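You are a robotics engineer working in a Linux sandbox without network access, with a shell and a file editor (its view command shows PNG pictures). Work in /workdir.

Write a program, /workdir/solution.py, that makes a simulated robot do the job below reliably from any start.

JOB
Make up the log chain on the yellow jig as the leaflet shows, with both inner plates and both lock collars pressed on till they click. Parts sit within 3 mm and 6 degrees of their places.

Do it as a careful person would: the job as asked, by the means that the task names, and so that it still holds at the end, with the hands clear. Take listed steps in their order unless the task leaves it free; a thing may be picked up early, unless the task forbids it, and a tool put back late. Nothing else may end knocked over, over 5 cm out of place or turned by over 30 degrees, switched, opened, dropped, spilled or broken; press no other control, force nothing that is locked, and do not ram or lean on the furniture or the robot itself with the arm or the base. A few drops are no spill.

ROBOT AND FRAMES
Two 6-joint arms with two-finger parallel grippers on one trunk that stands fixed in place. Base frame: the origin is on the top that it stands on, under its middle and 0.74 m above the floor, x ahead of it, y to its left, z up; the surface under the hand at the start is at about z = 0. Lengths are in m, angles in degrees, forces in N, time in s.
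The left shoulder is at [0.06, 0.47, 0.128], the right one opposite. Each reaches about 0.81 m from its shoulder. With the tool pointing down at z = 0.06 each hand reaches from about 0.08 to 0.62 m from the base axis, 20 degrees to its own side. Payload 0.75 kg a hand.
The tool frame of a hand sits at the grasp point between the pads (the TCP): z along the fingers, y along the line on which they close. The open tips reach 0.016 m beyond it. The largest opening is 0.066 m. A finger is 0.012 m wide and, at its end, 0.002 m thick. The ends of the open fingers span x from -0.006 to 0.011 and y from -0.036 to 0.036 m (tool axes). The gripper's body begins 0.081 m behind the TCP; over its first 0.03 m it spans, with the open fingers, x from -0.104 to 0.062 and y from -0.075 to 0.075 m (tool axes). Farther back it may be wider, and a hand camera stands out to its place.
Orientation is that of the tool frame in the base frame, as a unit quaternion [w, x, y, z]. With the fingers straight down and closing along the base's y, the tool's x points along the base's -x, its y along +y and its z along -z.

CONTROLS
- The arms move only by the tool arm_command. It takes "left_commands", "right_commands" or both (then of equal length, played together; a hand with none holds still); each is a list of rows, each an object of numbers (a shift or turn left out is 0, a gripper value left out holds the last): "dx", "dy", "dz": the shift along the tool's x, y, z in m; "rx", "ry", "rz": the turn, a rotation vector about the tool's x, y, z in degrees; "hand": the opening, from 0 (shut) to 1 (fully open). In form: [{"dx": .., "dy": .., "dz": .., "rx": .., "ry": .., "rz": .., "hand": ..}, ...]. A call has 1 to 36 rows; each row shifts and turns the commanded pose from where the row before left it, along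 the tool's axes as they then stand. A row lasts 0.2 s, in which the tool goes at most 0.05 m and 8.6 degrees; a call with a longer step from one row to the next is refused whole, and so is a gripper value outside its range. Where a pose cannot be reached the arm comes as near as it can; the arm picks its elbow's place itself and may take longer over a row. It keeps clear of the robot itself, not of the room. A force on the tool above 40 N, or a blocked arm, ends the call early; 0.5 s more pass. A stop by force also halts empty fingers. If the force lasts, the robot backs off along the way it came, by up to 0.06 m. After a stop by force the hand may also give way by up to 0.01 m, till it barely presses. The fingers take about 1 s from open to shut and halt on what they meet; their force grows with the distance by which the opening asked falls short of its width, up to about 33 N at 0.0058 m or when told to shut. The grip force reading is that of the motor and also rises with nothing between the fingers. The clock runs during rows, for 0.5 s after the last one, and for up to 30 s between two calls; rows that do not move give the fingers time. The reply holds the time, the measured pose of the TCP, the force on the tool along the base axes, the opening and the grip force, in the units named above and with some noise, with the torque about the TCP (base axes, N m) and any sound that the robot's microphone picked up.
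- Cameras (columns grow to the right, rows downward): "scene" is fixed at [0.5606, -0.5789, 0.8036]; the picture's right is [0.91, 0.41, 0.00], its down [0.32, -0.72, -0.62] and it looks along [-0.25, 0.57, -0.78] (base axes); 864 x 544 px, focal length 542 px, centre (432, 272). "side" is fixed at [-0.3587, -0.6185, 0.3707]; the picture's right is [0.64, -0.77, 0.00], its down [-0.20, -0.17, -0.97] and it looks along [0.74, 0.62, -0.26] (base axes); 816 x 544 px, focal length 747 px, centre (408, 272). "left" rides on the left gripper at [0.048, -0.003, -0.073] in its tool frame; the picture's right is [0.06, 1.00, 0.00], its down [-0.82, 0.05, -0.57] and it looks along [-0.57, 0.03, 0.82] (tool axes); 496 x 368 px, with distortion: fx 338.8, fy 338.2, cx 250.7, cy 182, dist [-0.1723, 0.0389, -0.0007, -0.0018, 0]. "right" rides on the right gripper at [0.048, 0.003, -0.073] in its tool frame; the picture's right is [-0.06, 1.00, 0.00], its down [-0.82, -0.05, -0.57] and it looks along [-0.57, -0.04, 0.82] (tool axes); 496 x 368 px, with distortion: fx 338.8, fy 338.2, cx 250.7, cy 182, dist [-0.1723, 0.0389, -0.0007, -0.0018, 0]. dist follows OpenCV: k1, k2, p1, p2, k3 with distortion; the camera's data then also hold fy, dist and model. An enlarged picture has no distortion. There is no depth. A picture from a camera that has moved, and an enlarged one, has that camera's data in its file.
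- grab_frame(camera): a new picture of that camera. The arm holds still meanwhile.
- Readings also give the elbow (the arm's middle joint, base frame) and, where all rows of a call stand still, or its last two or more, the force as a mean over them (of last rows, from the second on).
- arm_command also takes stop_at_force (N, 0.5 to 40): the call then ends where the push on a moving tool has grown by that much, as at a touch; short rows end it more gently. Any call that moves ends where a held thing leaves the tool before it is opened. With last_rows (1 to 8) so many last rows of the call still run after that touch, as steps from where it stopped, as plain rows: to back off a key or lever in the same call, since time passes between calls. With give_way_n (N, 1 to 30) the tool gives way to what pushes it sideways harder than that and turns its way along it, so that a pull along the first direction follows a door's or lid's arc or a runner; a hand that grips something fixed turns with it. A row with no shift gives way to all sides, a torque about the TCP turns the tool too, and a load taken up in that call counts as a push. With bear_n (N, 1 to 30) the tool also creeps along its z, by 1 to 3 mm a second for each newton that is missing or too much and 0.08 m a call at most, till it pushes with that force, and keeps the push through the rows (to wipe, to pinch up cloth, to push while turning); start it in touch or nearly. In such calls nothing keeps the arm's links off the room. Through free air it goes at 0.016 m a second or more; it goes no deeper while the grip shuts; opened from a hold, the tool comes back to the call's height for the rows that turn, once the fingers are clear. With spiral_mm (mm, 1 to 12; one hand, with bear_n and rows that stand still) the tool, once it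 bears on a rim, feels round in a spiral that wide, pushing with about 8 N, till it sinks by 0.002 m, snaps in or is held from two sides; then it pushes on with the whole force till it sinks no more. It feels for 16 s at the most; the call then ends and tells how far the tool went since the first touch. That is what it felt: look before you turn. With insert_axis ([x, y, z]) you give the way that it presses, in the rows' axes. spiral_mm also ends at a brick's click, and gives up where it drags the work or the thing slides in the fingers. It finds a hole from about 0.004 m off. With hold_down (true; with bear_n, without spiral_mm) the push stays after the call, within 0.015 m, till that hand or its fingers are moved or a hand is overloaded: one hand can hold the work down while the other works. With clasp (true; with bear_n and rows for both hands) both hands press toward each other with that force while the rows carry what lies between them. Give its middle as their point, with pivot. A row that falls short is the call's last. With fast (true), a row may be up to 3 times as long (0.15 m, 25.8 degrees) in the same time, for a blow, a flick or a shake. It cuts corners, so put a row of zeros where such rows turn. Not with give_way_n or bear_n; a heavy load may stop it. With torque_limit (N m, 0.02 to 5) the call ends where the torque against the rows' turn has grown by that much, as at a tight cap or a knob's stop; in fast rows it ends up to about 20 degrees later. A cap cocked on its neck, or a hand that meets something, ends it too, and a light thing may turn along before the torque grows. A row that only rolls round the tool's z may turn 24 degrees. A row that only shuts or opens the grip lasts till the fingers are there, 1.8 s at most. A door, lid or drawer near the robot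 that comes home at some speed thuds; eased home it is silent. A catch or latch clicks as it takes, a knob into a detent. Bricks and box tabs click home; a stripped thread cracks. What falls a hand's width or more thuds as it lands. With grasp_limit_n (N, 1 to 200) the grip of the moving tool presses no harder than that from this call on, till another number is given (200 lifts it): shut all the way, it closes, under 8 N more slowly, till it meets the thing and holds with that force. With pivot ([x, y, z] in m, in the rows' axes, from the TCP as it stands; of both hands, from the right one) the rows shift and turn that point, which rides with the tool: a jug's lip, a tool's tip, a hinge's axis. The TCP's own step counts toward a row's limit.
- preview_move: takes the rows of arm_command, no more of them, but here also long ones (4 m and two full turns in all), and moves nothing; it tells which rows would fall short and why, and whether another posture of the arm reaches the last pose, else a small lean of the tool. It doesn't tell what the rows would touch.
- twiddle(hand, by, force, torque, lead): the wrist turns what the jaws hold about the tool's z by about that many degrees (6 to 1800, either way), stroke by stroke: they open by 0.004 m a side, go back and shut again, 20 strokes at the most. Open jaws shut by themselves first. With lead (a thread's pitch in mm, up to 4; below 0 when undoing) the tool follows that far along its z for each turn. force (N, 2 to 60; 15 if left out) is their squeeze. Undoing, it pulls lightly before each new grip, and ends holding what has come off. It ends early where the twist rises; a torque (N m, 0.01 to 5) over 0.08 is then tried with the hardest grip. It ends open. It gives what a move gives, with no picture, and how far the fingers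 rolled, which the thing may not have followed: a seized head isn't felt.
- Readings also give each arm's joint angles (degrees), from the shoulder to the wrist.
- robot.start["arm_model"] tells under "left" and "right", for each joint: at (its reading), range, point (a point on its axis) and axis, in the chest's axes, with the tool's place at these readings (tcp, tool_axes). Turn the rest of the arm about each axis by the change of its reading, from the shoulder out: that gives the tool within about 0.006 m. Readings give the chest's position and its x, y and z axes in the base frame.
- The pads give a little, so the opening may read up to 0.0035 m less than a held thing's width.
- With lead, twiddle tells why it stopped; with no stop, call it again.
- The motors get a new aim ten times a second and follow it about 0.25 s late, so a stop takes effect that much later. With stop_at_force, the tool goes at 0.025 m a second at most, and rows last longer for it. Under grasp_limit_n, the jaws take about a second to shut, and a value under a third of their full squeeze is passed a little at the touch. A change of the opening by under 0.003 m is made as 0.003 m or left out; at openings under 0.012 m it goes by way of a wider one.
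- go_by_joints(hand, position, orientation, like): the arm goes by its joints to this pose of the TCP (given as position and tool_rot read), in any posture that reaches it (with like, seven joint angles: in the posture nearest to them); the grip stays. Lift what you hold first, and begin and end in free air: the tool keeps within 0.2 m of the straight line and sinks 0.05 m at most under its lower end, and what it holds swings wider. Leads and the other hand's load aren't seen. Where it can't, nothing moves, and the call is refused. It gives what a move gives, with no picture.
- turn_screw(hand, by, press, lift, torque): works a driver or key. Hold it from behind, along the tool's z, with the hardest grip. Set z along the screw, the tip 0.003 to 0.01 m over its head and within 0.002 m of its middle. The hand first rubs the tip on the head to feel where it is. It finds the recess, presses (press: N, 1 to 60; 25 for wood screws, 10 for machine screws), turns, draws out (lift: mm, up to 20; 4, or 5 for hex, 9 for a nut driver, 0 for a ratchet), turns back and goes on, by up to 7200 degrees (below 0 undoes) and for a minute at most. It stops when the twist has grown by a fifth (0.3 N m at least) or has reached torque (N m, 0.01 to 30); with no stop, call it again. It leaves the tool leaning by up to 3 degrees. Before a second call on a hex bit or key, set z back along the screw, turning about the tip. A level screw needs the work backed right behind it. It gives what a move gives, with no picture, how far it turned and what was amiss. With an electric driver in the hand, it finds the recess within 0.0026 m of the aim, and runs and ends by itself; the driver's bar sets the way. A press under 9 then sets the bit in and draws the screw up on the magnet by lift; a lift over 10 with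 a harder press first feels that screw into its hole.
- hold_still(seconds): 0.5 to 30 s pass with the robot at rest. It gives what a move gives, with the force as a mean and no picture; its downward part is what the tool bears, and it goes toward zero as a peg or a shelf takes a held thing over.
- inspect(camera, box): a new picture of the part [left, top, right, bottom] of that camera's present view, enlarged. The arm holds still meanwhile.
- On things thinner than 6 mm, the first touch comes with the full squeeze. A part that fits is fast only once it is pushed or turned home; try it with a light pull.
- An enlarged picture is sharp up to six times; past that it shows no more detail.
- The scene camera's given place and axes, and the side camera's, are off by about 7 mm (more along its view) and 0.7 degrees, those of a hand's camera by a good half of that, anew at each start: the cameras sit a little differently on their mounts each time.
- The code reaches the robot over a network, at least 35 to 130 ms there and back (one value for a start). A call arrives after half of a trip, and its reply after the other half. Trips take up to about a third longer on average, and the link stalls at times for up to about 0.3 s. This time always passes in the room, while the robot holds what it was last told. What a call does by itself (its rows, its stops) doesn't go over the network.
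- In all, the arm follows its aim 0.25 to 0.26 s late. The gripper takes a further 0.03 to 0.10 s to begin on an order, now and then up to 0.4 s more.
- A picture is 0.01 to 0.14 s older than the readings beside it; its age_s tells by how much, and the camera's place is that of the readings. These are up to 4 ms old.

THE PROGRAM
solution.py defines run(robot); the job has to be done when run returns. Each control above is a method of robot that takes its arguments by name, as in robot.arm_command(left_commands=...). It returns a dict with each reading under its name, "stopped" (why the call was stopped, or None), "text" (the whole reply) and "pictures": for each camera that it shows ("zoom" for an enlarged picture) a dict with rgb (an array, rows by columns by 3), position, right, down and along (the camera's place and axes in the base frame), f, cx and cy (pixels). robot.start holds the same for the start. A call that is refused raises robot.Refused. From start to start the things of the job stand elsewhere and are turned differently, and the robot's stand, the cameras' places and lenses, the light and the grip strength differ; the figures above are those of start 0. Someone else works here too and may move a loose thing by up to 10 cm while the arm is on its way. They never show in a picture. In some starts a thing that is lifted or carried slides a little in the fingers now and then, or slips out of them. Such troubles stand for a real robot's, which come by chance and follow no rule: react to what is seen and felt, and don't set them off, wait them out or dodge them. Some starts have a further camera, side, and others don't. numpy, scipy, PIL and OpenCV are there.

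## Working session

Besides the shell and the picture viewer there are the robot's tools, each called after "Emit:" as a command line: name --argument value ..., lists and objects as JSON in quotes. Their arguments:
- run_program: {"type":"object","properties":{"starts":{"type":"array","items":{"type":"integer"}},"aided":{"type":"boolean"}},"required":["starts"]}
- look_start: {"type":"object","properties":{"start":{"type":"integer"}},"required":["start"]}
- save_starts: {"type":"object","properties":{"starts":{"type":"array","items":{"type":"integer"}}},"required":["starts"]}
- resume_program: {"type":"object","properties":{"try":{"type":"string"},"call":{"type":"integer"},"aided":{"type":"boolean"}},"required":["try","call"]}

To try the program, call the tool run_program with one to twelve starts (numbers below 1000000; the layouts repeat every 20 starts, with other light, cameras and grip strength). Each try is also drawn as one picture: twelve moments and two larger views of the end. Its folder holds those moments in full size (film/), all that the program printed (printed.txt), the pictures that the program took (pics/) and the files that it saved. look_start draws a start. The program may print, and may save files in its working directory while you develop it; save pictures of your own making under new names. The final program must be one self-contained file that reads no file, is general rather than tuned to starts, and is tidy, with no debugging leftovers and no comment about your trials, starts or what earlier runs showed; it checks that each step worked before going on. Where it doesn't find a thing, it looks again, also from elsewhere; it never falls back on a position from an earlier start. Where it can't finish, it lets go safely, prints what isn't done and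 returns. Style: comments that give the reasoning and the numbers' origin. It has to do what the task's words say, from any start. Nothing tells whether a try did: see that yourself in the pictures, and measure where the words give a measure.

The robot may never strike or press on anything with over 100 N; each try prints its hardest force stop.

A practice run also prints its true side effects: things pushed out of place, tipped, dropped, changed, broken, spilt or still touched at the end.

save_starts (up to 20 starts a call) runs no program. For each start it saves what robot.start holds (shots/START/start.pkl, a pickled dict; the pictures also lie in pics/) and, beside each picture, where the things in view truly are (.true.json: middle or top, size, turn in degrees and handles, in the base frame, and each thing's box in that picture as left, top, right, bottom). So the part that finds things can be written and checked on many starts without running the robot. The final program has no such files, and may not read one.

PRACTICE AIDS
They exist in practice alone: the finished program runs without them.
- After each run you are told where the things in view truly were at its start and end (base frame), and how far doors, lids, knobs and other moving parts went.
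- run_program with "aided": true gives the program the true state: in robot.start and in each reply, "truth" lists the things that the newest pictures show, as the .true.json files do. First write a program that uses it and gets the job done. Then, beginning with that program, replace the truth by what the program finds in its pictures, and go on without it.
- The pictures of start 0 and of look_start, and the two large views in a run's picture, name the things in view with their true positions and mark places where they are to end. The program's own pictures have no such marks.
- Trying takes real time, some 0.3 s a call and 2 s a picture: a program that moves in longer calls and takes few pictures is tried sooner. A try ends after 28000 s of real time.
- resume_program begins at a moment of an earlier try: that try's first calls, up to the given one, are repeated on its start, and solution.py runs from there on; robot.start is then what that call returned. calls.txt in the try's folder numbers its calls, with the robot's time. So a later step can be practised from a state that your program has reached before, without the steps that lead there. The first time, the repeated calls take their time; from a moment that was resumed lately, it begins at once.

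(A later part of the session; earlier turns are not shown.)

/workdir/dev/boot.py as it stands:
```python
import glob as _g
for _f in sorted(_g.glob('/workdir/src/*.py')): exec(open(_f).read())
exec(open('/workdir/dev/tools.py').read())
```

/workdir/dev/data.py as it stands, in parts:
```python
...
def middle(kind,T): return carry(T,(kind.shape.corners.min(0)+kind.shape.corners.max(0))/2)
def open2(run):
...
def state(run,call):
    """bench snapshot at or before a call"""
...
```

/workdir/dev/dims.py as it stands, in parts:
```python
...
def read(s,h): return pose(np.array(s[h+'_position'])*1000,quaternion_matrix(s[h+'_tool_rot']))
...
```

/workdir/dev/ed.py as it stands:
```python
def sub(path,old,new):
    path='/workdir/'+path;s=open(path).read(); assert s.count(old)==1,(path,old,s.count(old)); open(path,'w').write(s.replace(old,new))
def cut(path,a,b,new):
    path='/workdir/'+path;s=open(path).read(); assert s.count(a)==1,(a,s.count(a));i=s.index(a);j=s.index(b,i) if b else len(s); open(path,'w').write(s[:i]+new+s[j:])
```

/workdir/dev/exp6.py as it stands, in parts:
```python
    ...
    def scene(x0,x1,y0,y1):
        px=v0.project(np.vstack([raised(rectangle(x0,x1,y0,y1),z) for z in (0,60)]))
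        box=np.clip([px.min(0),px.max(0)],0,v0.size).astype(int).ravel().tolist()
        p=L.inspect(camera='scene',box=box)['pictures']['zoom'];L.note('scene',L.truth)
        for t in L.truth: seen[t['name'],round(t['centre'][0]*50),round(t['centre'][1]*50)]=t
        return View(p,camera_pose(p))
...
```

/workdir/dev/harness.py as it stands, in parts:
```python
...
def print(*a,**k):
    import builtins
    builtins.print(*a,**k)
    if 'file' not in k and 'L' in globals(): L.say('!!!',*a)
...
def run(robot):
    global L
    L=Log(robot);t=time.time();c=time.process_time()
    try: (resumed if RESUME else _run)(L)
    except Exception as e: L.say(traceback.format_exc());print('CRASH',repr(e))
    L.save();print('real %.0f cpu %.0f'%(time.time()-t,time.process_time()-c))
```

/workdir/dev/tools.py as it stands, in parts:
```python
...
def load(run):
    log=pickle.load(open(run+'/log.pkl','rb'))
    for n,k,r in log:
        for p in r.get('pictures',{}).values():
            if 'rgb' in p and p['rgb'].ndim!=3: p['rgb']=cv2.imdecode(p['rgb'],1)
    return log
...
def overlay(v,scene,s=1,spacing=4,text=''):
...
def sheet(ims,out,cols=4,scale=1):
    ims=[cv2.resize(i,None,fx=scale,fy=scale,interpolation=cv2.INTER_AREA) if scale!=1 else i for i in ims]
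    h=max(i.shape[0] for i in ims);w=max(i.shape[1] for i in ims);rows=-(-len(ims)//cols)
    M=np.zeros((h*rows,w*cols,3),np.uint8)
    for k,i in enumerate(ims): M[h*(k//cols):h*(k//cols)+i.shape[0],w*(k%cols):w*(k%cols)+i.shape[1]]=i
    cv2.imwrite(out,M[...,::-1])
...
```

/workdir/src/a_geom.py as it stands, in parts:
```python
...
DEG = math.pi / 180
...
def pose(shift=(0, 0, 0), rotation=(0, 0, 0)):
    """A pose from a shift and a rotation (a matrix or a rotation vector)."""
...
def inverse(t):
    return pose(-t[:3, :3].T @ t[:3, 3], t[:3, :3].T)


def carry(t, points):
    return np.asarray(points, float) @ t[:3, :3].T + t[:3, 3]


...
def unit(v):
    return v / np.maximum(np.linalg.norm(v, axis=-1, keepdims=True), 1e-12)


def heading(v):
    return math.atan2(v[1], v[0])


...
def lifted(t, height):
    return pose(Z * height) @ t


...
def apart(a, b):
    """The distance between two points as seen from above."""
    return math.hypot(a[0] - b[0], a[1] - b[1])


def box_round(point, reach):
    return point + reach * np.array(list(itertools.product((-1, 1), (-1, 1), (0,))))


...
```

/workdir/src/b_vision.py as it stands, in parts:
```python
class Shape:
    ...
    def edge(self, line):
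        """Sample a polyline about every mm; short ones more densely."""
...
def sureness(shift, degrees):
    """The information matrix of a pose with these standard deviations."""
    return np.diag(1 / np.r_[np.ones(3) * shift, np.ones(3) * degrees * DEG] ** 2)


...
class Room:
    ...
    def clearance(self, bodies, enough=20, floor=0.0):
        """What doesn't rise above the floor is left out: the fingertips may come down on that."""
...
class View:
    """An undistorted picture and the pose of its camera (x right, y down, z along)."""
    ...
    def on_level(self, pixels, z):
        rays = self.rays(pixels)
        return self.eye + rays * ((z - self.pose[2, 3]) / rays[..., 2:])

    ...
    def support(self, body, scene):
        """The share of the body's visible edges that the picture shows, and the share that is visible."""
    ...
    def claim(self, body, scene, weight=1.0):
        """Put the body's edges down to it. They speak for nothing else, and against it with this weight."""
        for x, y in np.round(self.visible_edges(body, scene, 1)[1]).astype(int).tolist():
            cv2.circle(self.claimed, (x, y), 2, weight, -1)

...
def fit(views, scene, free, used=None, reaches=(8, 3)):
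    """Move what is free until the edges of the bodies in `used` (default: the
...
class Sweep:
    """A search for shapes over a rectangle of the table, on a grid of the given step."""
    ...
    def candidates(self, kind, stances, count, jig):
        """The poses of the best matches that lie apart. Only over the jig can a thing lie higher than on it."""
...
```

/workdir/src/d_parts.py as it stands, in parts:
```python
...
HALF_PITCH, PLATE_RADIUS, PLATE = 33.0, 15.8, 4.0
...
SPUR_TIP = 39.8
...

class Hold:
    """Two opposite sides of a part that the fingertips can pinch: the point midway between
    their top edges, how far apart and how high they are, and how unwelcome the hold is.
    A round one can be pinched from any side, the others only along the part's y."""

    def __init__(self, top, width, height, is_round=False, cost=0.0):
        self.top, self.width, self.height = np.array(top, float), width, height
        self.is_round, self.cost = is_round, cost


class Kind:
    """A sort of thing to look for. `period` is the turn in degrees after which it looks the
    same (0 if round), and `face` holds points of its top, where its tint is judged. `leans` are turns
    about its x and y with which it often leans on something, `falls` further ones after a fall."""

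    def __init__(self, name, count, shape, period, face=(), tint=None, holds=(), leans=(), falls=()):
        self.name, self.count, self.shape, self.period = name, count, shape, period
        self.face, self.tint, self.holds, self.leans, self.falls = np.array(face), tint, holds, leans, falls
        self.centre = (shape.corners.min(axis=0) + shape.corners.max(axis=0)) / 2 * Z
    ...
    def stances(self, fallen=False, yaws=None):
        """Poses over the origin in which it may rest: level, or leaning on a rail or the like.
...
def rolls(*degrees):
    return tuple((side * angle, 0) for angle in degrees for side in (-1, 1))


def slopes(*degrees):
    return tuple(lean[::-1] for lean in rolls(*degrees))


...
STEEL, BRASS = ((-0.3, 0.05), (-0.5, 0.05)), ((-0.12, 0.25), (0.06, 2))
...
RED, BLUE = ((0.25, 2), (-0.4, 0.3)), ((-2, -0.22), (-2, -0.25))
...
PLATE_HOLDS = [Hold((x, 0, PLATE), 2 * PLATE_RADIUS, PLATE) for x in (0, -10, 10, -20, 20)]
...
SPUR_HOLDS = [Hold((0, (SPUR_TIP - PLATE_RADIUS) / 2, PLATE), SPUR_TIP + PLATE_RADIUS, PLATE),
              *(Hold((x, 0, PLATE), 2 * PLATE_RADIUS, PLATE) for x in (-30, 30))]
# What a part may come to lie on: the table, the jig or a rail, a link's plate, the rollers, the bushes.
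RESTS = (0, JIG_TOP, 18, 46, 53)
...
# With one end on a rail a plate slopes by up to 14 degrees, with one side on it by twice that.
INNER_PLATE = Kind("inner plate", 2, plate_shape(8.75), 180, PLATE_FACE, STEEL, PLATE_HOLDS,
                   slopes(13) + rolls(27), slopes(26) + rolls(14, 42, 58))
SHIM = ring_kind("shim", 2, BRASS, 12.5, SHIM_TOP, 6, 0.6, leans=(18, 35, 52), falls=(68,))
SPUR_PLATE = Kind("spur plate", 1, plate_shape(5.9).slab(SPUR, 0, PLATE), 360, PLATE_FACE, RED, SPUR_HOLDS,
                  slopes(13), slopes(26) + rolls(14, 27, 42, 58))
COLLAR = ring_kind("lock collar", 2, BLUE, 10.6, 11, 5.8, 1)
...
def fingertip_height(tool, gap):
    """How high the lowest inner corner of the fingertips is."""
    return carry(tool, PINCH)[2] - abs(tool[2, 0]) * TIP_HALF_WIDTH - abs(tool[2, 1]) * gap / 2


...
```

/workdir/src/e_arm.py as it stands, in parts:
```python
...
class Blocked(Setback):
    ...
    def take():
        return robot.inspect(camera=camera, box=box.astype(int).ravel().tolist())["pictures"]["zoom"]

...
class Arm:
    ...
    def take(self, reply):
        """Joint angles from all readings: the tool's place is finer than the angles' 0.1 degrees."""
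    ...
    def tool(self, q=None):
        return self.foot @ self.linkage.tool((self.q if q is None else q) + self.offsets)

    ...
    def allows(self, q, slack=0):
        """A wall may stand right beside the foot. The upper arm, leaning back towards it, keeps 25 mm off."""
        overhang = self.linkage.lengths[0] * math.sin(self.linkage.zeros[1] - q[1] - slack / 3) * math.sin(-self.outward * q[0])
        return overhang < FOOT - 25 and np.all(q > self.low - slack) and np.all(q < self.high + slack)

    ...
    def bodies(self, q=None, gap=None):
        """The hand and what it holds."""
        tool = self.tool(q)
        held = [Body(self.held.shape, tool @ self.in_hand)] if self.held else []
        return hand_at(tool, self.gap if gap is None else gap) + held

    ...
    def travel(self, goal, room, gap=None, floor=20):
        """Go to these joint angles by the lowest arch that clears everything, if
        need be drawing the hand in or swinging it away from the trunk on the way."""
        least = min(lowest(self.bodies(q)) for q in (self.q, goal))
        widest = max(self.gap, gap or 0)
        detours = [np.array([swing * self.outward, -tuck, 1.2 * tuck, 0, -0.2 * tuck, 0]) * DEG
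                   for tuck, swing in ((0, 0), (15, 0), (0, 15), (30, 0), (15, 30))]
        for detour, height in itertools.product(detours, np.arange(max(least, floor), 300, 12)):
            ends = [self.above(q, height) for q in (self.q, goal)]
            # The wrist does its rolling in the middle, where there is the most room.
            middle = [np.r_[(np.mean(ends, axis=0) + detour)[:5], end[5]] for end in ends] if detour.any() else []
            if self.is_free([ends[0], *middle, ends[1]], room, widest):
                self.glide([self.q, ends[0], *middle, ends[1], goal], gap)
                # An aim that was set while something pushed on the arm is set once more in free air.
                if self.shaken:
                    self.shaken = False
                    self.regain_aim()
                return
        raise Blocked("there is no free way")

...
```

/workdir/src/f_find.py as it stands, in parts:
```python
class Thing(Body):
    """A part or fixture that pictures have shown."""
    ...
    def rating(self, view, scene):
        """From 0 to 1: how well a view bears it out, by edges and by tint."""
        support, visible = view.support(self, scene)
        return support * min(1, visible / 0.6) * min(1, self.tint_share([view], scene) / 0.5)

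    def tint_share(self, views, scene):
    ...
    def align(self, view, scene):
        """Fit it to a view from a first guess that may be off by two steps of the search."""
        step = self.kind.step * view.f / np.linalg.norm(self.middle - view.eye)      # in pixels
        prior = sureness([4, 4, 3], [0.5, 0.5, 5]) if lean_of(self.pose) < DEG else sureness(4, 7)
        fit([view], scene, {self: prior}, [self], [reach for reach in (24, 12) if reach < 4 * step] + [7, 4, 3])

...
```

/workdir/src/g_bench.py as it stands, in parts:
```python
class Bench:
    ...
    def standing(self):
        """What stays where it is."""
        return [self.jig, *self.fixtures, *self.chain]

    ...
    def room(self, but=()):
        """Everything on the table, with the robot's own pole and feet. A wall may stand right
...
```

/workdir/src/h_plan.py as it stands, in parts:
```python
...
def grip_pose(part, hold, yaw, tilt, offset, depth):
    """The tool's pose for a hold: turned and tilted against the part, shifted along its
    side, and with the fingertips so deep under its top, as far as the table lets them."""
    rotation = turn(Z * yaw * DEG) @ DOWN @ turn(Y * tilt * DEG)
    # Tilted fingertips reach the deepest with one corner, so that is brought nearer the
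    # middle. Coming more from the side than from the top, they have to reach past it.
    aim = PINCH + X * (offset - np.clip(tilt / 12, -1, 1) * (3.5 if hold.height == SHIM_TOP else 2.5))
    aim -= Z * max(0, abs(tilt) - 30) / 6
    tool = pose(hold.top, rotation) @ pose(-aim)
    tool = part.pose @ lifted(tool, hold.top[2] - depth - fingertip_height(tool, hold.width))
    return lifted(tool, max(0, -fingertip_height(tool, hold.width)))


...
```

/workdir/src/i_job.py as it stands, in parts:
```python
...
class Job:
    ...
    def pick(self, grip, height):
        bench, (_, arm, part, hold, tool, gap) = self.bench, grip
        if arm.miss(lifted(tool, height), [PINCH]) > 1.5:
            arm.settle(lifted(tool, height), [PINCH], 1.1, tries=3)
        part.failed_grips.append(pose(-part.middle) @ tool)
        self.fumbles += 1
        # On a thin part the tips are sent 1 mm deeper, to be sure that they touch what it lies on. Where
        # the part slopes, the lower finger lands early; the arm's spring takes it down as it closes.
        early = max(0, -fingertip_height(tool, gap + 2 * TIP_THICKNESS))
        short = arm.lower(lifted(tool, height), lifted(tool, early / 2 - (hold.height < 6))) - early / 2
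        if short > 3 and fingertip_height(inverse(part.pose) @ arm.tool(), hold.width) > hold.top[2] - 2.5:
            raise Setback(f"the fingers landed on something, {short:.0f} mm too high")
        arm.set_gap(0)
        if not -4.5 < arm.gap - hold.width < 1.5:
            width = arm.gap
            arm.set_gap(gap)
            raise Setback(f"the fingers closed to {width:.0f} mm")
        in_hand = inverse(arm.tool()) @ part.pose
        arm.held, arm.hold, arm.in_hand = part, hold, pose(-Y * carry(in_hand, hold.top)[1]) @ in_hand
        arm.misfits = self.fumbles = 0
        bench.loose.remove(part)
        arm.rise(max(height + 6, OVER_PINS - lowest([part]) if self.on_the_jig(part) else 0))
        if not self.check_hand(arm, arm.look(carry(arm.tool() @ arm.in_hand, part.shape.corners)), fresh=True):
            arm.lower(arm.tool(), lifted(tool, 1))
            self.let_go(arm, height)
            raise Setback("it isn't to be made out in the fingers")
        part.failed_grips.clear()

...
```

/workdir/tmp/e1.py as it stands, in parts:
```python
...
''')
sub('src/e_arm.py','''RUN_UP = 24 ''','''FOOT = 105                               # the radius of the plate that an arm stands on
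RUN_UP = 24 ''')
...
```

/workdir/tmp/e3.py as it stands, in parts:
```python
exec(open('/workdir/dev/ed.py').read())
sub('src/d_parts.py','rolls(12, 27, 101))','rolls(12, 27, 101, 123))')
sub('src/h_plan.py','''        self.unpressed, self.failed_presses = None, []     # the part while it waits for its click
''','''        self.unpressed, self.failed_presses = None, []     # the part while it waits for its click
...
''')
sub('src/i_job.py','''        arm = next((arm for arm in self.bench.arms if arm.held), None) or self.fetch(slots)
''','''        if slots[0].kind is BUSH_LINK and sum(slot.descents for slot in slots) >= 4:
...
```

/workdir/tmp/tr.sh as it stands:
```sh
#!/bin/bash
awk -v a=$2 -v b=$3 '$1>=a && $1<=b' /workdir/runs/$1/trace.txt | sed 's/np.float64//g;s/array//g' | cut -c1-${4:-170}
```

View /workdir/tmp/a.png

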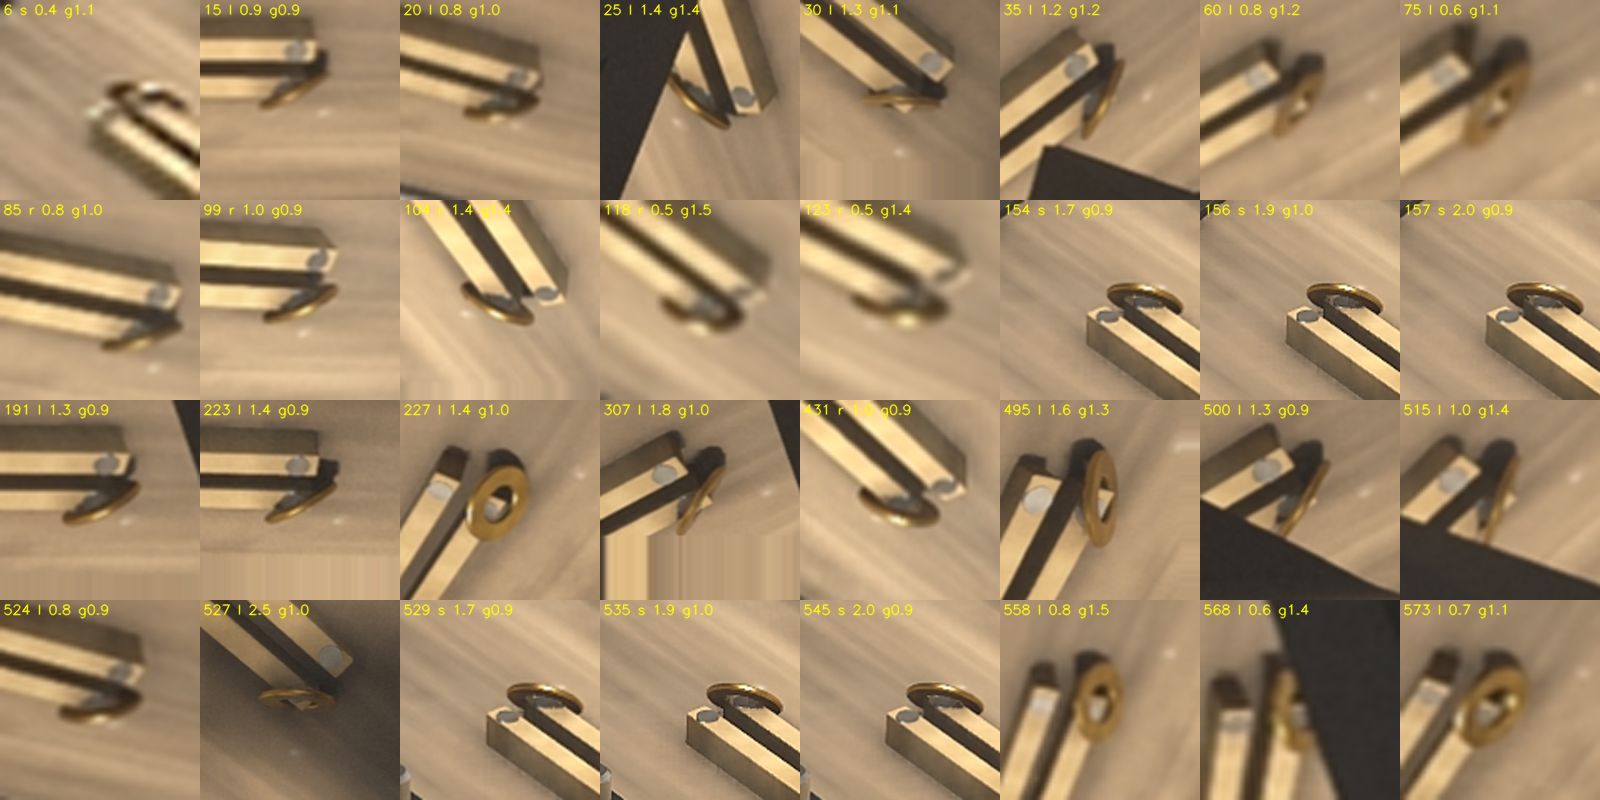

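```bash
cd /workdir; cat > tmp/t_111b.py <<'E'
exec(open('/workdir/dev/boot.py').read());exec(open('dev/data.py').read())
log,notes,V,jig=open2('runs/024_start111');B=state('runs/024_start111',510)
P=np.array([462,133,10.])
for f in B.fixtures: print(f.kind.name,f.pose[:3,3],heading(f.pose[:3,0])/DEG)
for n in notes:
    if n[1]=='loose' and n[0]<700:
        for k,T,s,e in n[2]:
            if k=='shim' and apart(T[:3,3],P)<30: print('note',n[0],T[:3,3],T[:3,2],s,e)
for c in (25,35,60,104,156,227,495,500,515,524,527,535,558,573):
    v=V[c];sc=B.standing()
    area=box_round(P,40)[[0,3],:2]
    sw=Sweep(v,area,1.25,32);out=[]
    for at in sw.candidates(SHIM,SHIM.stances(True),4,B.jig):
        g=Thing(SHIM,at);v.claimed[:]=0
        for b in sc: v.claim(b,sc)
        g.align(v,sc);out.append((round(g.rating(v,sc),2),round(v.support(g,sc)[0],2),round(v.support(g,sc)[1],2),round(g.tint_share([v],sc),2),g.middle.round().tolist(),(g.pose[:3,2]*10).round().tolist()))
    print(c,'sight',unit(v.eye-P),sorted(out)[::-1][:2])
import json
print([t for t in json.load(open('shots/11/pics/000_scene.true.json')) if 'shim' in t['name']] if isinstance(json.load(open('shots/11/pics/000_scene.true.json')),list) else '')
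E
OPENBLAS_NUM_THREADS=1 python3 tmp/t_111b.py | sed 's/np.float64//g'
```

```text
leaflet [ 542.69 -632.52    0.  ] 0.9699698255446576
leaflet [538.47  31.14   0.  ] 2.5302220224900833
shim rails [453.45  81.66   0.  ] -89.10897277777524
plate rails [ 358.34 -210.34   -0.  ] 1.0493940219901068
tool stand [ 300.45 -381.27    0.  ] -89.22862249159176
note 156 [472.69 124.49   9.44] [0.63 0.49 0.61] 0.5831572078686293 0.18315720786862932
note 157 [472.62 124.5    9.47] [0.61 0.5  0.61] 0.6308044398062622 0.4139616476748915
note 157 [472.62 124.5    9.47] [0.61 0.5  0.61] 0.6308044398062622 0.4139616476748915
note 157 [472.62 124.5    9.47] [0.61 0.5  0.61] 0.6308044398062622 0.2139616476748915
note 157 [472.62 124.5    9.47] [0.61 0.5  0.61] 0.6308044398062622 0.2139616476748915
note 157 [472.62 124.5    9.47] [0.61 0.5  0.61] 0.6308044398062622 0.2139616476748915
note 157 [472.62 124.5    9.47] [0.61 0.5  0.61] 0.6308044398062622 0.2139616476748915
note 157 [472.62 124.5    9.47] [0.61 0.5  0.61] 0.6308044398062622 0.013961647674891497
note 157 [472.62 124.5    9.47] [0.61 0.5  0.61] 0.6308044398062622 0.013961647674891497
note 524 [470.78 138.44   3.21] [0.21 0.25 0.94] 0.4456487452586257 0.04564874525862567
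25 sight [-0.57 -0.47  0.68] [((0.2), 0.34, (0.35), (0.67), [465.0, 136.0, 4.0], [2.0, 1.0, 10.0]), ((0.0), 0.0, (0.21), (0.67), [465.0, 129.0, 4.0], [2.0, 2.0, 10.0])]
35 sight [-0.65 -0.24  0.72] [(0.4, 0.4, (0.7), (0.55), [459.0, 132.0, 12.0], [8.0, 5.0, 4.0]), ((0.07), 0.41, (0.39), (0.12), [466.0, 128.0, 8.0], [-1.0, 6.0, 8.0])]
60 sight [-0.59  0.35  0.73] [((0.16), 0.22, (0.71), (0.38), [461.0, 133.0, 7.0], [3.0, 6.0, 8.0]), ((0.0), 0.0, (1.0), (0.0), [455.0, 116.0, 20.0], [6.0, 2.0, 8.0])]
104 sight [-0.39 -0.73  0.57] [(0.5, 0.5, (0.72), (0.83), [468.0, 142.0, 4.0], [4.0, 1.0, 9.0]), (0.46, 0.46, (0.79), (0.69), [464.0, 135.0, 10.0], [6.0, 5.0, 6.0])]
156 sight [-0.54 -0.64  0.54] [(0.6, 0.6, (0.93), (0.69), [473.0, 125.0, 10.0], [6.0, 5.0, 6.0]), (0.53, 0.53, (1.0), (0.75), [461.0, 111.0, 22.0], [6.0, 5.0, 6.0])]
227 sight [-0.2   0.66  0.72] [(0.42, 0.42, (0.99), (1.0), [463.0, 132.0, 11.0], [6.0, 5.0, 6.0]), (0.39, 0.39, (1.0), (1.0), [460.0, 141.0, 20.0], [7.0, 4.0, 6.0])]
495 sight [-0.54  0.17  0.82] [((0.06), 0.15, (1.0), (0.19), [454.0, 139.0, 18.0], [2.0, 5.0, 8.0]), ((0.03), 0.2, (0.88), (0.07), [462.0, 138.0, 6.0], [2.0, 5.0, 8.0])]
500 sight [-0.71 -0.06  0.7 ] [((0.23), 0.35, (0.77), (0.33), [459.0, 135.0, 8.0], [2.0, 6.0, 8.0])]
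515 sight [-0.66  0.03  0.75] [((0.17), 0.32, (0.85), (0.27), [460.0, 135.0, 7.0], [3.0, 6.0, 8.0])]
524 sight [-0.69 -0.44  0.58] [(0.49, 0.49, (0.76), (0.75), [464.0, 134.0, 10.0], [6.0, 5.0, 6.0]), (0.45, 0.45, (0.67), (0.75), [471.0, 139.0, 5.0], [2.0, 3.0, 9.0])]
527 sight [-0.33 -0.28  0.9 ] []
535 sight [-0.54 -0.64  0.54] [(0.6, 0.6, (0.93), (0.69), [473.0, 125.0, 10.0], [6.0, 5.0, 6.0]), (0.55, 0.55, (0.83), (0.75), [479.0, 132.0, 4.0], [2.0, 0.0, 10.0])]
558 sight [-0.33  0.54  0.77] [(0.34, 0.34, (1.0), (0.75), [454.0, 145.0, 25.0], [-9.0, 1.0, 4.0]), (0.21, 0.21, (0.91), (1.0), [463.0, 131.0, 9.0], [6.0, 5.0, 6.0])]
573 sight [-0.18  0.76  0.63] [(0.29, 0.29, (1.0), (0.75), [457.0, 150.0, 23.0], [-8.0, 3.0, 4.0]), (0.28, 0.28, (1.0), (0.75), [461.0, 141.0, 19.0], [4.0, 4.0, 8.0])]
```

```bash
cd /workdir; cat > tmp/t_111c.py <<'E'
exec(open('/workdir/dev/boot.py').read());exec(open('dev/data.py').read())
log,notes,V,jig=open2('runs/024_start111');B=state('runs/024_start111',510)
cs=[c for c in V if V[c].side=='scene'][:12];print(cs,jig.pose)
ims=[]
for c in (cs[1],154,156,157):
    v=V[c]
    if c==cs[1]: v.pose=B.scene.pose
    print(c,v.support(B.jig,[]))
    ims.append(overlay(v,[B.jig,*B.fixtures],1,5,str(c)))
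sheet(ims,'tmp/a.png',2,0.9)
E
OPENBLAS_NUM_THREADS=1 python3 tmp/t_111c.py | sed 's/np.float64//g'
```

```text
[6, 146, 148, 150, 151, 153, 154, 156, 157, 529, 535, 540] [[  0.02   1.     0.   343.95]
 [ -1.     0.02   0.    24.4 ]
 [  0.     0.     1.     0.  ]
 [  0.     0.     0.     1.  ]]
146 (0.006958463350288021, (0.0776255707762557))
154 (0.10971985706528953, (0.9327251995438997))
156 (0.08991673723443969, (0.7738004569687738))
157 (0.028148884928078117, (0.10891089108910891))
```

View /workdir/tmp/a.png

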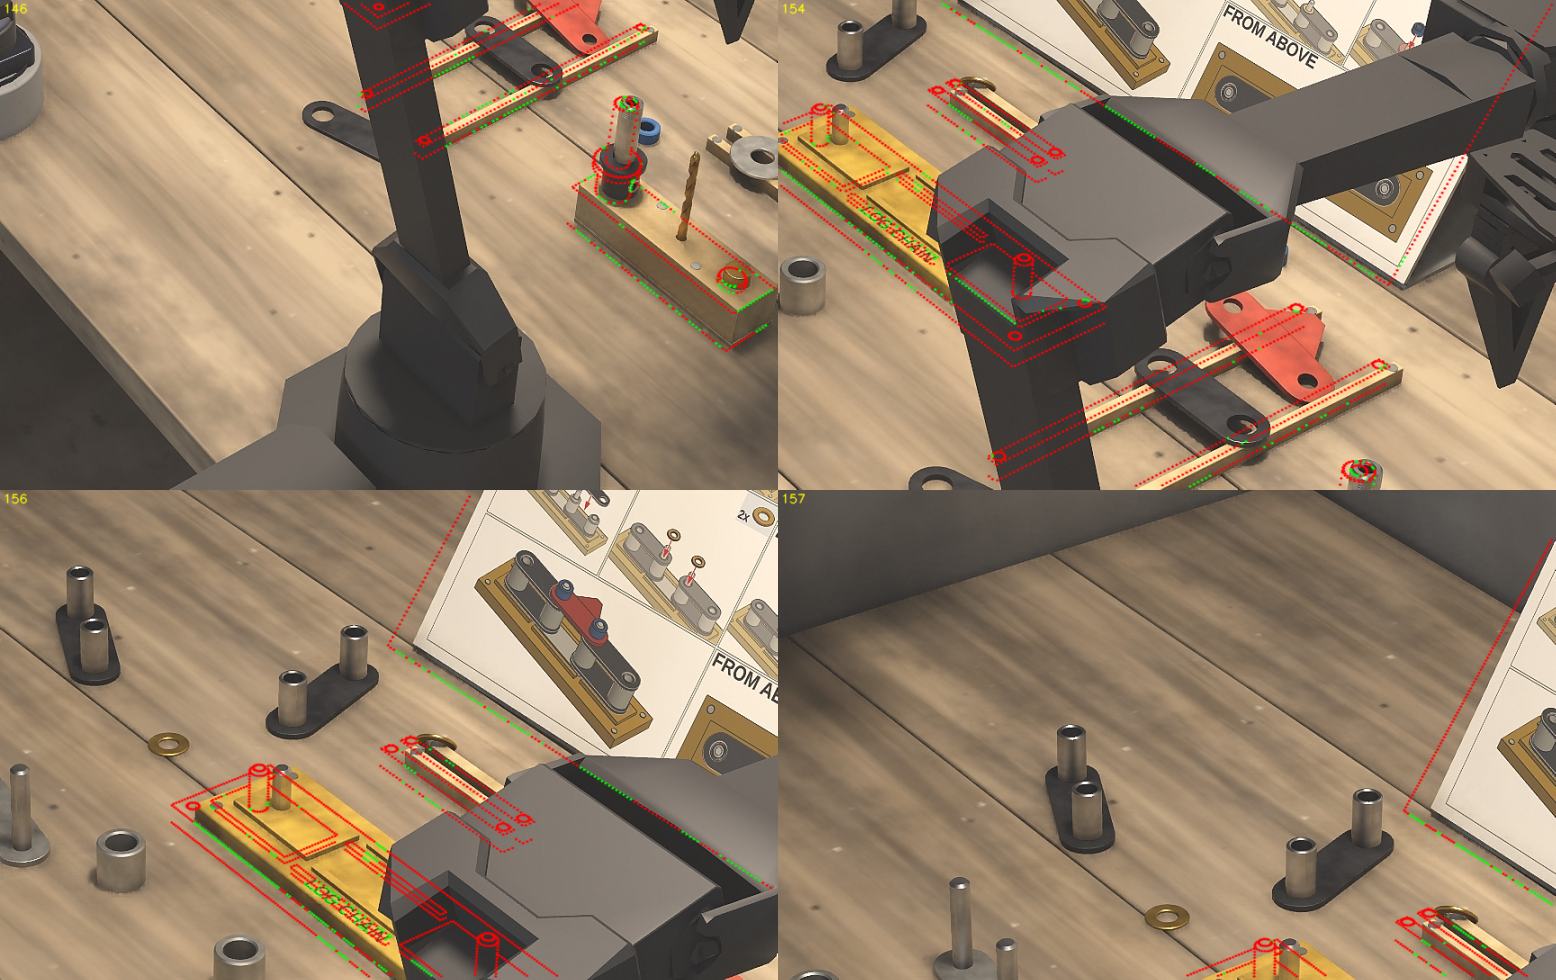

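```bash
cd /workdir; cat > tmp/t_free.py <<'E'
exec(open('/workdir/dev/boot.py').read());exec(open('dev/data.py').read())
log=load('runs/024_start110');B=state('runs/024_start110',727);a=B.arms[1]
for i in range(790,len(log)):
    if 'right_joint angles' in log[i][2] and log[i][0]!='inspect': print(i,log[i][0],log[i][2]['right_joint angles'],log[i][2]['right_position'])
r=[l[2] for l in log if 'right_joint angles' in l[2]][-1];a.take(r);room=B.room()
print(a.q/DEG,a.low/DEG,a.high/DEG,a.allows(a.q),a.allows(a.q,3*DEG),room.clearance(a.bodies(),60))
for q in np.linspace(a.q,B.PARKED,12): print((q/DEG).round(),round(room.clearance(a.bodies(q),60)),a.allows(q,3*DEG),a.tool(q)[:3,3].round())
E
OPENBLAS_NUM_THREADS=1 python3 tmp/t_free.py | sed 's/np.float64//g'
```

```text
792 arm_command [0.5, -16.3, 0.0, 111.8, 0.1, 84.8, -0.3] [0.3303, -0.4671, 0.2041]
793 arm_command [0.5, -16.3, 0.0, 111.7, 0.1, 84.8, -0.3] [0.3309, -0.4675, 0.205]
798 arm_command [0.5, -16.4, 0.0, 111.5, 0.0, 84.8, -0.3] [0.3315, -0.4676, 0.2061]
803 arm_command [0.4, -16.4, 0.0, 111.4, 0.0, 84.9, -0.2] [0.3317, -0.4679, 0.2065]
807 arm_command [0.4, -16.4, 0.0, 111.3, 0.0, 84.9, -0.2] [0.332, -0.4679, 0.2074]
810 arm_command [0.4, -16.4, 0.0, 111.3, 0.0, 85.0, -0.2] [0.3318, -0.468, 0.2077]
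812 arm_command [0.4, -16.4, 0.0, 111.2, 0.1, 85.0, -0.2] [0.3321, -0.4681, 0.208]
814 arm_command [0.3, -16.4, 0.0, 111.1, 0.1, 85.0, -0.2] [0.3322, -0.4682, 0.2082]
815 arm_command [53.3, 3.0, 0.0, 89.7, 0.0, 85.1, -67.8] [0.2888, -0.1631, 0.2107]
820 arm_command [33.6, -2.2, 0.0, 96.1, -0.1, 83.9, -48.6] [0.3559, -0.2736, 0.2101]
825 arm_command [33.9, -18.8, 0.0, 115.2, 5.5, 94.9, -67.4] [0.2309, -0.332, 0.2027]
830 arm_command [6.7, -22.1, 0.0, 115.4, -0.1, 84.6, -95.2] [0.3076, -0.4412, 0.2114]
835 arm_command [8.9, -2.0, 0.0, 95.7, 0.0, 84.0, -52.6] [0.4124, -0.4149, 0.2111]
839 arm_command [20.1, -10.6, 0.0, 103.8, -27.8, 99.6, -63.4] [0.3359, -0.4668, 0.2449]
844 arm_command [9.3, 32.2, 0.0, 44.5, -28.8, 118.2, -63.8] [0.5138, -0.4817, 0.2473]
[  9.29  43.42  33.25 -28.82 118.2  -63.73] [ -45.    -14.     30.    -75.     25.   -170.95] [ 74.    78.23 163.77  75.   122.98 172.05] True True 39.357567830997596
[  9.  43.  33. -29. 118. -64.] 39 True [ 510. -481.  248.]
[  8.  39.  39. -26. 115. -58.] 31 True [ 500. -484.  251.]
[  8.  35.  45. -24. 112. -52.] 23 True [ 487. -486.  253.]
[  7.  30.  51. -21. 109. -46.] 16 True [ 473. -488.  253.]
[  6.  26.  58. -18. 106. -41.] 11 True [ 458. -488.  251.]
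[  5.  21.  64. -16. 103. -35.] 8 True [ 442. -487.  249.]
[  4.  17.  70. -13. 100. -29.] 6 True [ 424. -486.  245.]
[  3.  13.  76. -10.  97. -23.] 6 True [ 406. -484.  240.]
[  3.   8.  82.  -8.  94. -17.] 7 True [ 387. -481.  233.]
[  2.   4.  88.  -5.  91. -12.] 12 True [ 368. -477.  225.]
[ 1. -1. 94. -3. 88. -6.] 18 True [ 349. -472.  216.]
[  0.  -5. 100.   0.  85.   0.] 22 True [ 329. -467.  206.]
```

```bash
cd /workdir; cp -r src old/src_024; cat > tmp/e4.py <<'E'
exec(open('/workdir/dev/ed.py').read())
# travel: inward detours
sub('src/e_arm.py','''need be drawing the hand in or swinging it away from the trunk on the way."""''','''need be drawing the hand in or swinging it away from the trunk or the wall on the way."""''')
sub('src/e_arm.py','''((0, 0), (15, 0), (0, 15), (30, 0), (15, 30))]''','''((0, 0), (15, 0), (0, 15), (0, -15), (30, 0), (15, 30), (0, -30))]''')
# holds with a frame of their own
cut('src/d_parts.py','class Hold:','class Kind:','''class Hold:
    """Two opposite sides of a part that the fingertips can pinch: the point midway between
    their top edges, how far apart and how high they are, and how unwelcome the hold is. Its axes
    are the part's, rolled about x. A round one can be pinched from any side, the others only along y."""

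    def __init__(self, top, width, height, is_round=False, cost=0.0, roll=0):
        self.top, self.width, self.height = np.array(top, float), width, height
        self.is_round, self.cost = is_round, cost
        self.pose = pose(top, X * roll * DEG)


''')
sub('src/d_parts.py','''# What a part may come to lie on''','''# A plate that has fallen may stand on its long edge. Then it is taken by its faces.
BY_THE_FACES = [Hold((0, y, PLATE / 2), PLATE, 2 * PLATE_RADIUS, cost=2, roll=-90 * np.sign(y))
                for y in (-PLATE_RADIUS, PLATE_RADIUS, SPUR_TIP)]
# What a part may come to lie on''')
sub('src/d_parts.py','''PLATE_FACE, STEEL, PLATE_HOLDS,
                   slopes(13) + rolls(27), slopes(26) + rolls(14, 42, 58))''','''PLATE_FACE, STEEL, PLATE_HOLDS + BY_THE_FACES[:2],
                   slopes(13) + rolls(27), slopes(26) + rolls(14, 42, 58, 74) + rolls(90)[1:])''')
sub('src/d_parts.py','''PLATE_FACE, RED, SPUR_HOLDS,
                  slopes(13), slopes(26) + rolls(14, 27, 42, 58))''','''PLATE_FACE, RED,
                  SPUR_HOLDS + BY_THE_FACES[::2], slopes(13), slopes(26) + rolls(14, 27, 42, 58, 74) + rolls(90)[1:])''')
sub('src/h_plan.py','''    tool = pose(hold.top, rotation) @ pose(-aim)
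    tool = part.pose @ lifted(tool, hold.top[2] - depth - fingertip_height(tool, hold.width))
''','''    tool = pose(rotation=rotation) @ pose(-aim)
    tool = part.pose @ hold.pose @ lifted(tool, -depth - fingertip_height(tool, hold.width))
''')
sub('src/i_job.py','fingertip_height(inverse(part.pose) @ arm.tool(), hold.width) > hold.top[2] - 2.5','fingertip_height(inverse(part.pose @ hold.pose) @ arm.tool(), hold.width) > -2.5')
E
python3 tmp/e4.py; grep -n "Hold(" src/*.py; cat tmp/t_draw.py | head -40
```

```text
src/d_parts.py:112:                [Hold(Z * height, 2 * radius, height, is_round=True)], rolls(*leans)[::2], rolls(*falls)[::2])
src/d_parts.py:117:    by_a_pin = [Hold((x, 0, top), 2 * radius, top - PLATE, is_round=True) for x in ENDS]
src/d_parts.py:127:PLATE_HOLDS = [Hold((x, 0, PLATE), 2 * PLATE_RADIUS, PLATE) for x in (0, -10, 10, -20, 20)]
src/d_parts.py:129:SPUR_HOLDS = [Hold((0, (SPUR_TIP - PLATE_RADIUS) / 2, PLATE), SPUR_TIP + PLATE_RADIUS, PLATE),
src/d_parts.py:130:              *(Hold((x, 0, PLATE), 2 * PLATE_RADIUS, PLATE) for x in (-30, 30))]
src/d_parts.py:132:BY_THE_FACES = [Hold((0, y, PLATE / 2), PLATE, 2 * PLATE_RADIUS, cost=2, roll=-90 * np.sign(y))
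src/h_plan.py:178:    top = Hold(Z * part.shape.corners[:, 2].max(), PRESSING_GAP, 0)
src/h_plan.py:219:    touch = Hold(top.mean(axis=0), PRESSING_GAP if part.kind.period else 2 * part.kind.radius - 7, 0)
exec(open('/workdir/dev/boot.py').read());exec(open('dev/data.py').read())
import time
B=state('runs/020_start27',391);p=B.parts(INNER_PLATE)[0];t=time.time()
for w in sorted(drawing_ways(B,B.room([p]),p),key=lambda w:w[0]): print(w)
print(time.time()-t);d=best_draw(B,p);print(d.cost,d.arm.side,d.tool,d.shift,time.time()-t)
B=state('runs/020_start22',528);p=B.parts(SHIM)[0];t=time.time()
d=best_draw(B,p);print(p.middle,d.cost,d.arm.side,d.tool,d.shift,time.time()-t)
```

```bash
cd /workdir; cat > tmp/t_align.py <<'E'
exec(open('/workdir/dev/boot.py').read());exec(open('dev/data.py').read())
def one(run):
    log,notes,V,jig=open2(run);B=state(run,min(int(f.split('_')[-1][:-4]) for f in glob.glob(run+'/state_*.pkl')))
    cs=[c for c in V if V[c].side=='scene'];v=V[cs[0]];p0=B.scene.pose.copy();v.pose=p0.copy()
    tiles=[V[c] for c in cs if c>40][:8];sc=B.standing()
    def sup(P):
        out=[]
        for b in sc[:1]+sc[-3:]:
            s=w=0
            for t in tiles:
                t.pose=P;a,vis=t.support(b,sc);s+=a*vis;w+=vis
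            out.append(s/max(w,1e-6))
        return np.array(out)
    fit([v],sc,{v:sureness([7,7,12],0.7)},reaches=(16,8,4))
    pts=np.array([(100,300,0),(500,300,0),(350,0,0),(100,-300,0),(500,-300,0.)])
    d=np.linalg.norm(View.on_level(v,(lambda:( setattr(tiles[0],'pose',p0),None)[1])() or (carry(inverse(p0),pts)[:,:2]/carry(inverse(p0),pts)[:,2:]*v.f+v.centre),0)-pts,axis=1)
    return f'{run[5:]} before {sup(p0)} after {sup(v.pose)} moved {d.round(1)}'
import multiprocessing as mp
with mp.Pool(2) as P:
    for o in P.imap(one,sorted(glob.glob('runs/024_*')+glob.glob('runs/020_*'))): print(o)
E
OPENBLAS_NUM_THREADS=1 python3 tmp/t_align.py
```

```text
020_start22 before [0.78 0.4  0.26 0.24] after [0.7  0.37 0.25 0.63] moved [1.7 1.8 0.2 1.7 1.6]
020_start23 before [0.74 0.38 0.25 0.3 ] after [0.35 0.13 0.17 0.17] moved [7.2 6.9 2.1 5.1 5.2]
020_start24 before [0.72 0.37 0.22 0.02] after [0.68 0.48 0.38 0.07] moved [1.7 1.9 0.2 2.6 2.3]
020_start25 before [0.76 0.38 0.48 0.5 ] after [0.66 0.65 0.48 0.58] moved [0.5 1.6 0.2 3.  1.2]
020_start27 before [0.8  0.44 0.5  0.  ] after [0.77 0.6  0.57 0.  ] moved [0.9 1.7 0.4 0.9 0.7]
020_start30 before [0.79 0.47 0.38 0.57] after [0.74 0.49 0.34 0.59] moved [2.1 1.  0.3 0.3 1. ]
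020_start34 before [0.79 0.46 0.42 0.26] after [0.64 0.55 0.38 0.31] moved [1.2 1.8 0.8 1.2 2.3]
020_start35 before [0.72 0.59 0.21 0.01] after [0.34 0.28 0.12 0.05] moved [23.9 17.1  2.6 15.5 14.3]
020_start37 before [0.76 0.52 0.2  0.12] after [0.68 0.6  0.17 0.11] moved [3.3 1.5 0.2 2.1 1.4]
020_start38 before [0.78 0.37 0.49 0.6 ] after [0.71 0.54 0.5  0.62] moved [0.8 0.8 0.4 0.4 0.3]
020_start39 before [0.76 0.39 0.28 0.41] after [0.7  0.53 0.32 0.51] moved [1.3 1.3 0.3 0.7 0.7]
020_start41 before [0.79 0.5  0.6  0.44] after [0.45 0.45 0.49 0.52] moved [3.2 2.6 1.  1.3 2.1]
024_start100 before [0.09 0.05 0.08 0.14] after [0.12 0.18 0.16 0.35] moved [15.4 26.2 20.3 13.8 21. ]
024_start101 before [0.78 0.5  0.41 0.28] after [0.62 0.63 0.45 0.18] moved [3.  2.1 0.7 1.4 2.7]
024_start102 before [0.79 0.47 0.43 0.06] after [0.78 0.45 0.49 0.06] moved [0.8 0.  0.2 0.9 1. ]
024_start103 before [0.71 0.25 0.19 0.02] after [0.59 0.61 0.26 0.02] moved [1.3 2.5 0.9 2.9 2.6]
024_start104 before [0.79 0.44 0.51 0.27] after [0.67 0.52 0.51 0.27] moved [0.3 2.2 1.  0.5 1.9]
024_start105 before [0.04 0.14 0.13 0.06] after [0.09 0.12 0.27 0.45] moved [27.8 11.3 16.5 23.5 23.5]
024_start106 before [0.77 0.56 0.48 0.18] after [0.63 0.5  0.43 0.47] moved [3.  1.8 0.8 2.7 4.3]
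024_start107 before [0.79 0.61 0.41 0.19] after [0.71 0.62 0.55 0.51] moved [0.8 1.3 0.4 1.7 1.5]
024_start108 before [0.72 0.67 0.36 0.15] after [0.66 0.54 0.5  0.21] moved [1.8 2.9 0.5 5.2 3.2]
024_start109 before [0.71 0.42 0.37 0.27] after [0.72 0.55 0.45 0.47] moved [0.8 1.9 0.2 2.9 2.6]
024_start110 before [0.77 0.5  0.08 0.5 ] after [0.48 0.59 0.1  0.39] moved [2.9 2.7 1.3 2.7 3.3]
024_start111 before [0.1  0.05 0.09 0.19] after [0.22 0.25 0.25 0.5 ] moved [15.3 14.1 10.5  8.1  6.1]
```

```bash
cd /workdir; cat > tmp/t_al2.py <<'E'
exec(open('/workdir/dev/boot.py').read());exec(open('dev/data.py').read())
ims=[]
for s in (100,105,111):
    log,notes,V,jig=open2(f'runs/024_start{s}');cs=[c for c in V if V[c].side=='scene'][:2];print(s,cs)
    ims.append(log[0][2]['pictures']['scene']['rgb'])
    for c in cs: ims.append(V[c].rgb)
sheet(ims,'tmp/a.png',3,0.6)
E
OPENBLAS_NUM_THREADS=1 python3 tmp/t_al2.py
```

```text
100 [7, 9]
105 [7, 131]
111 [6, 146]
```

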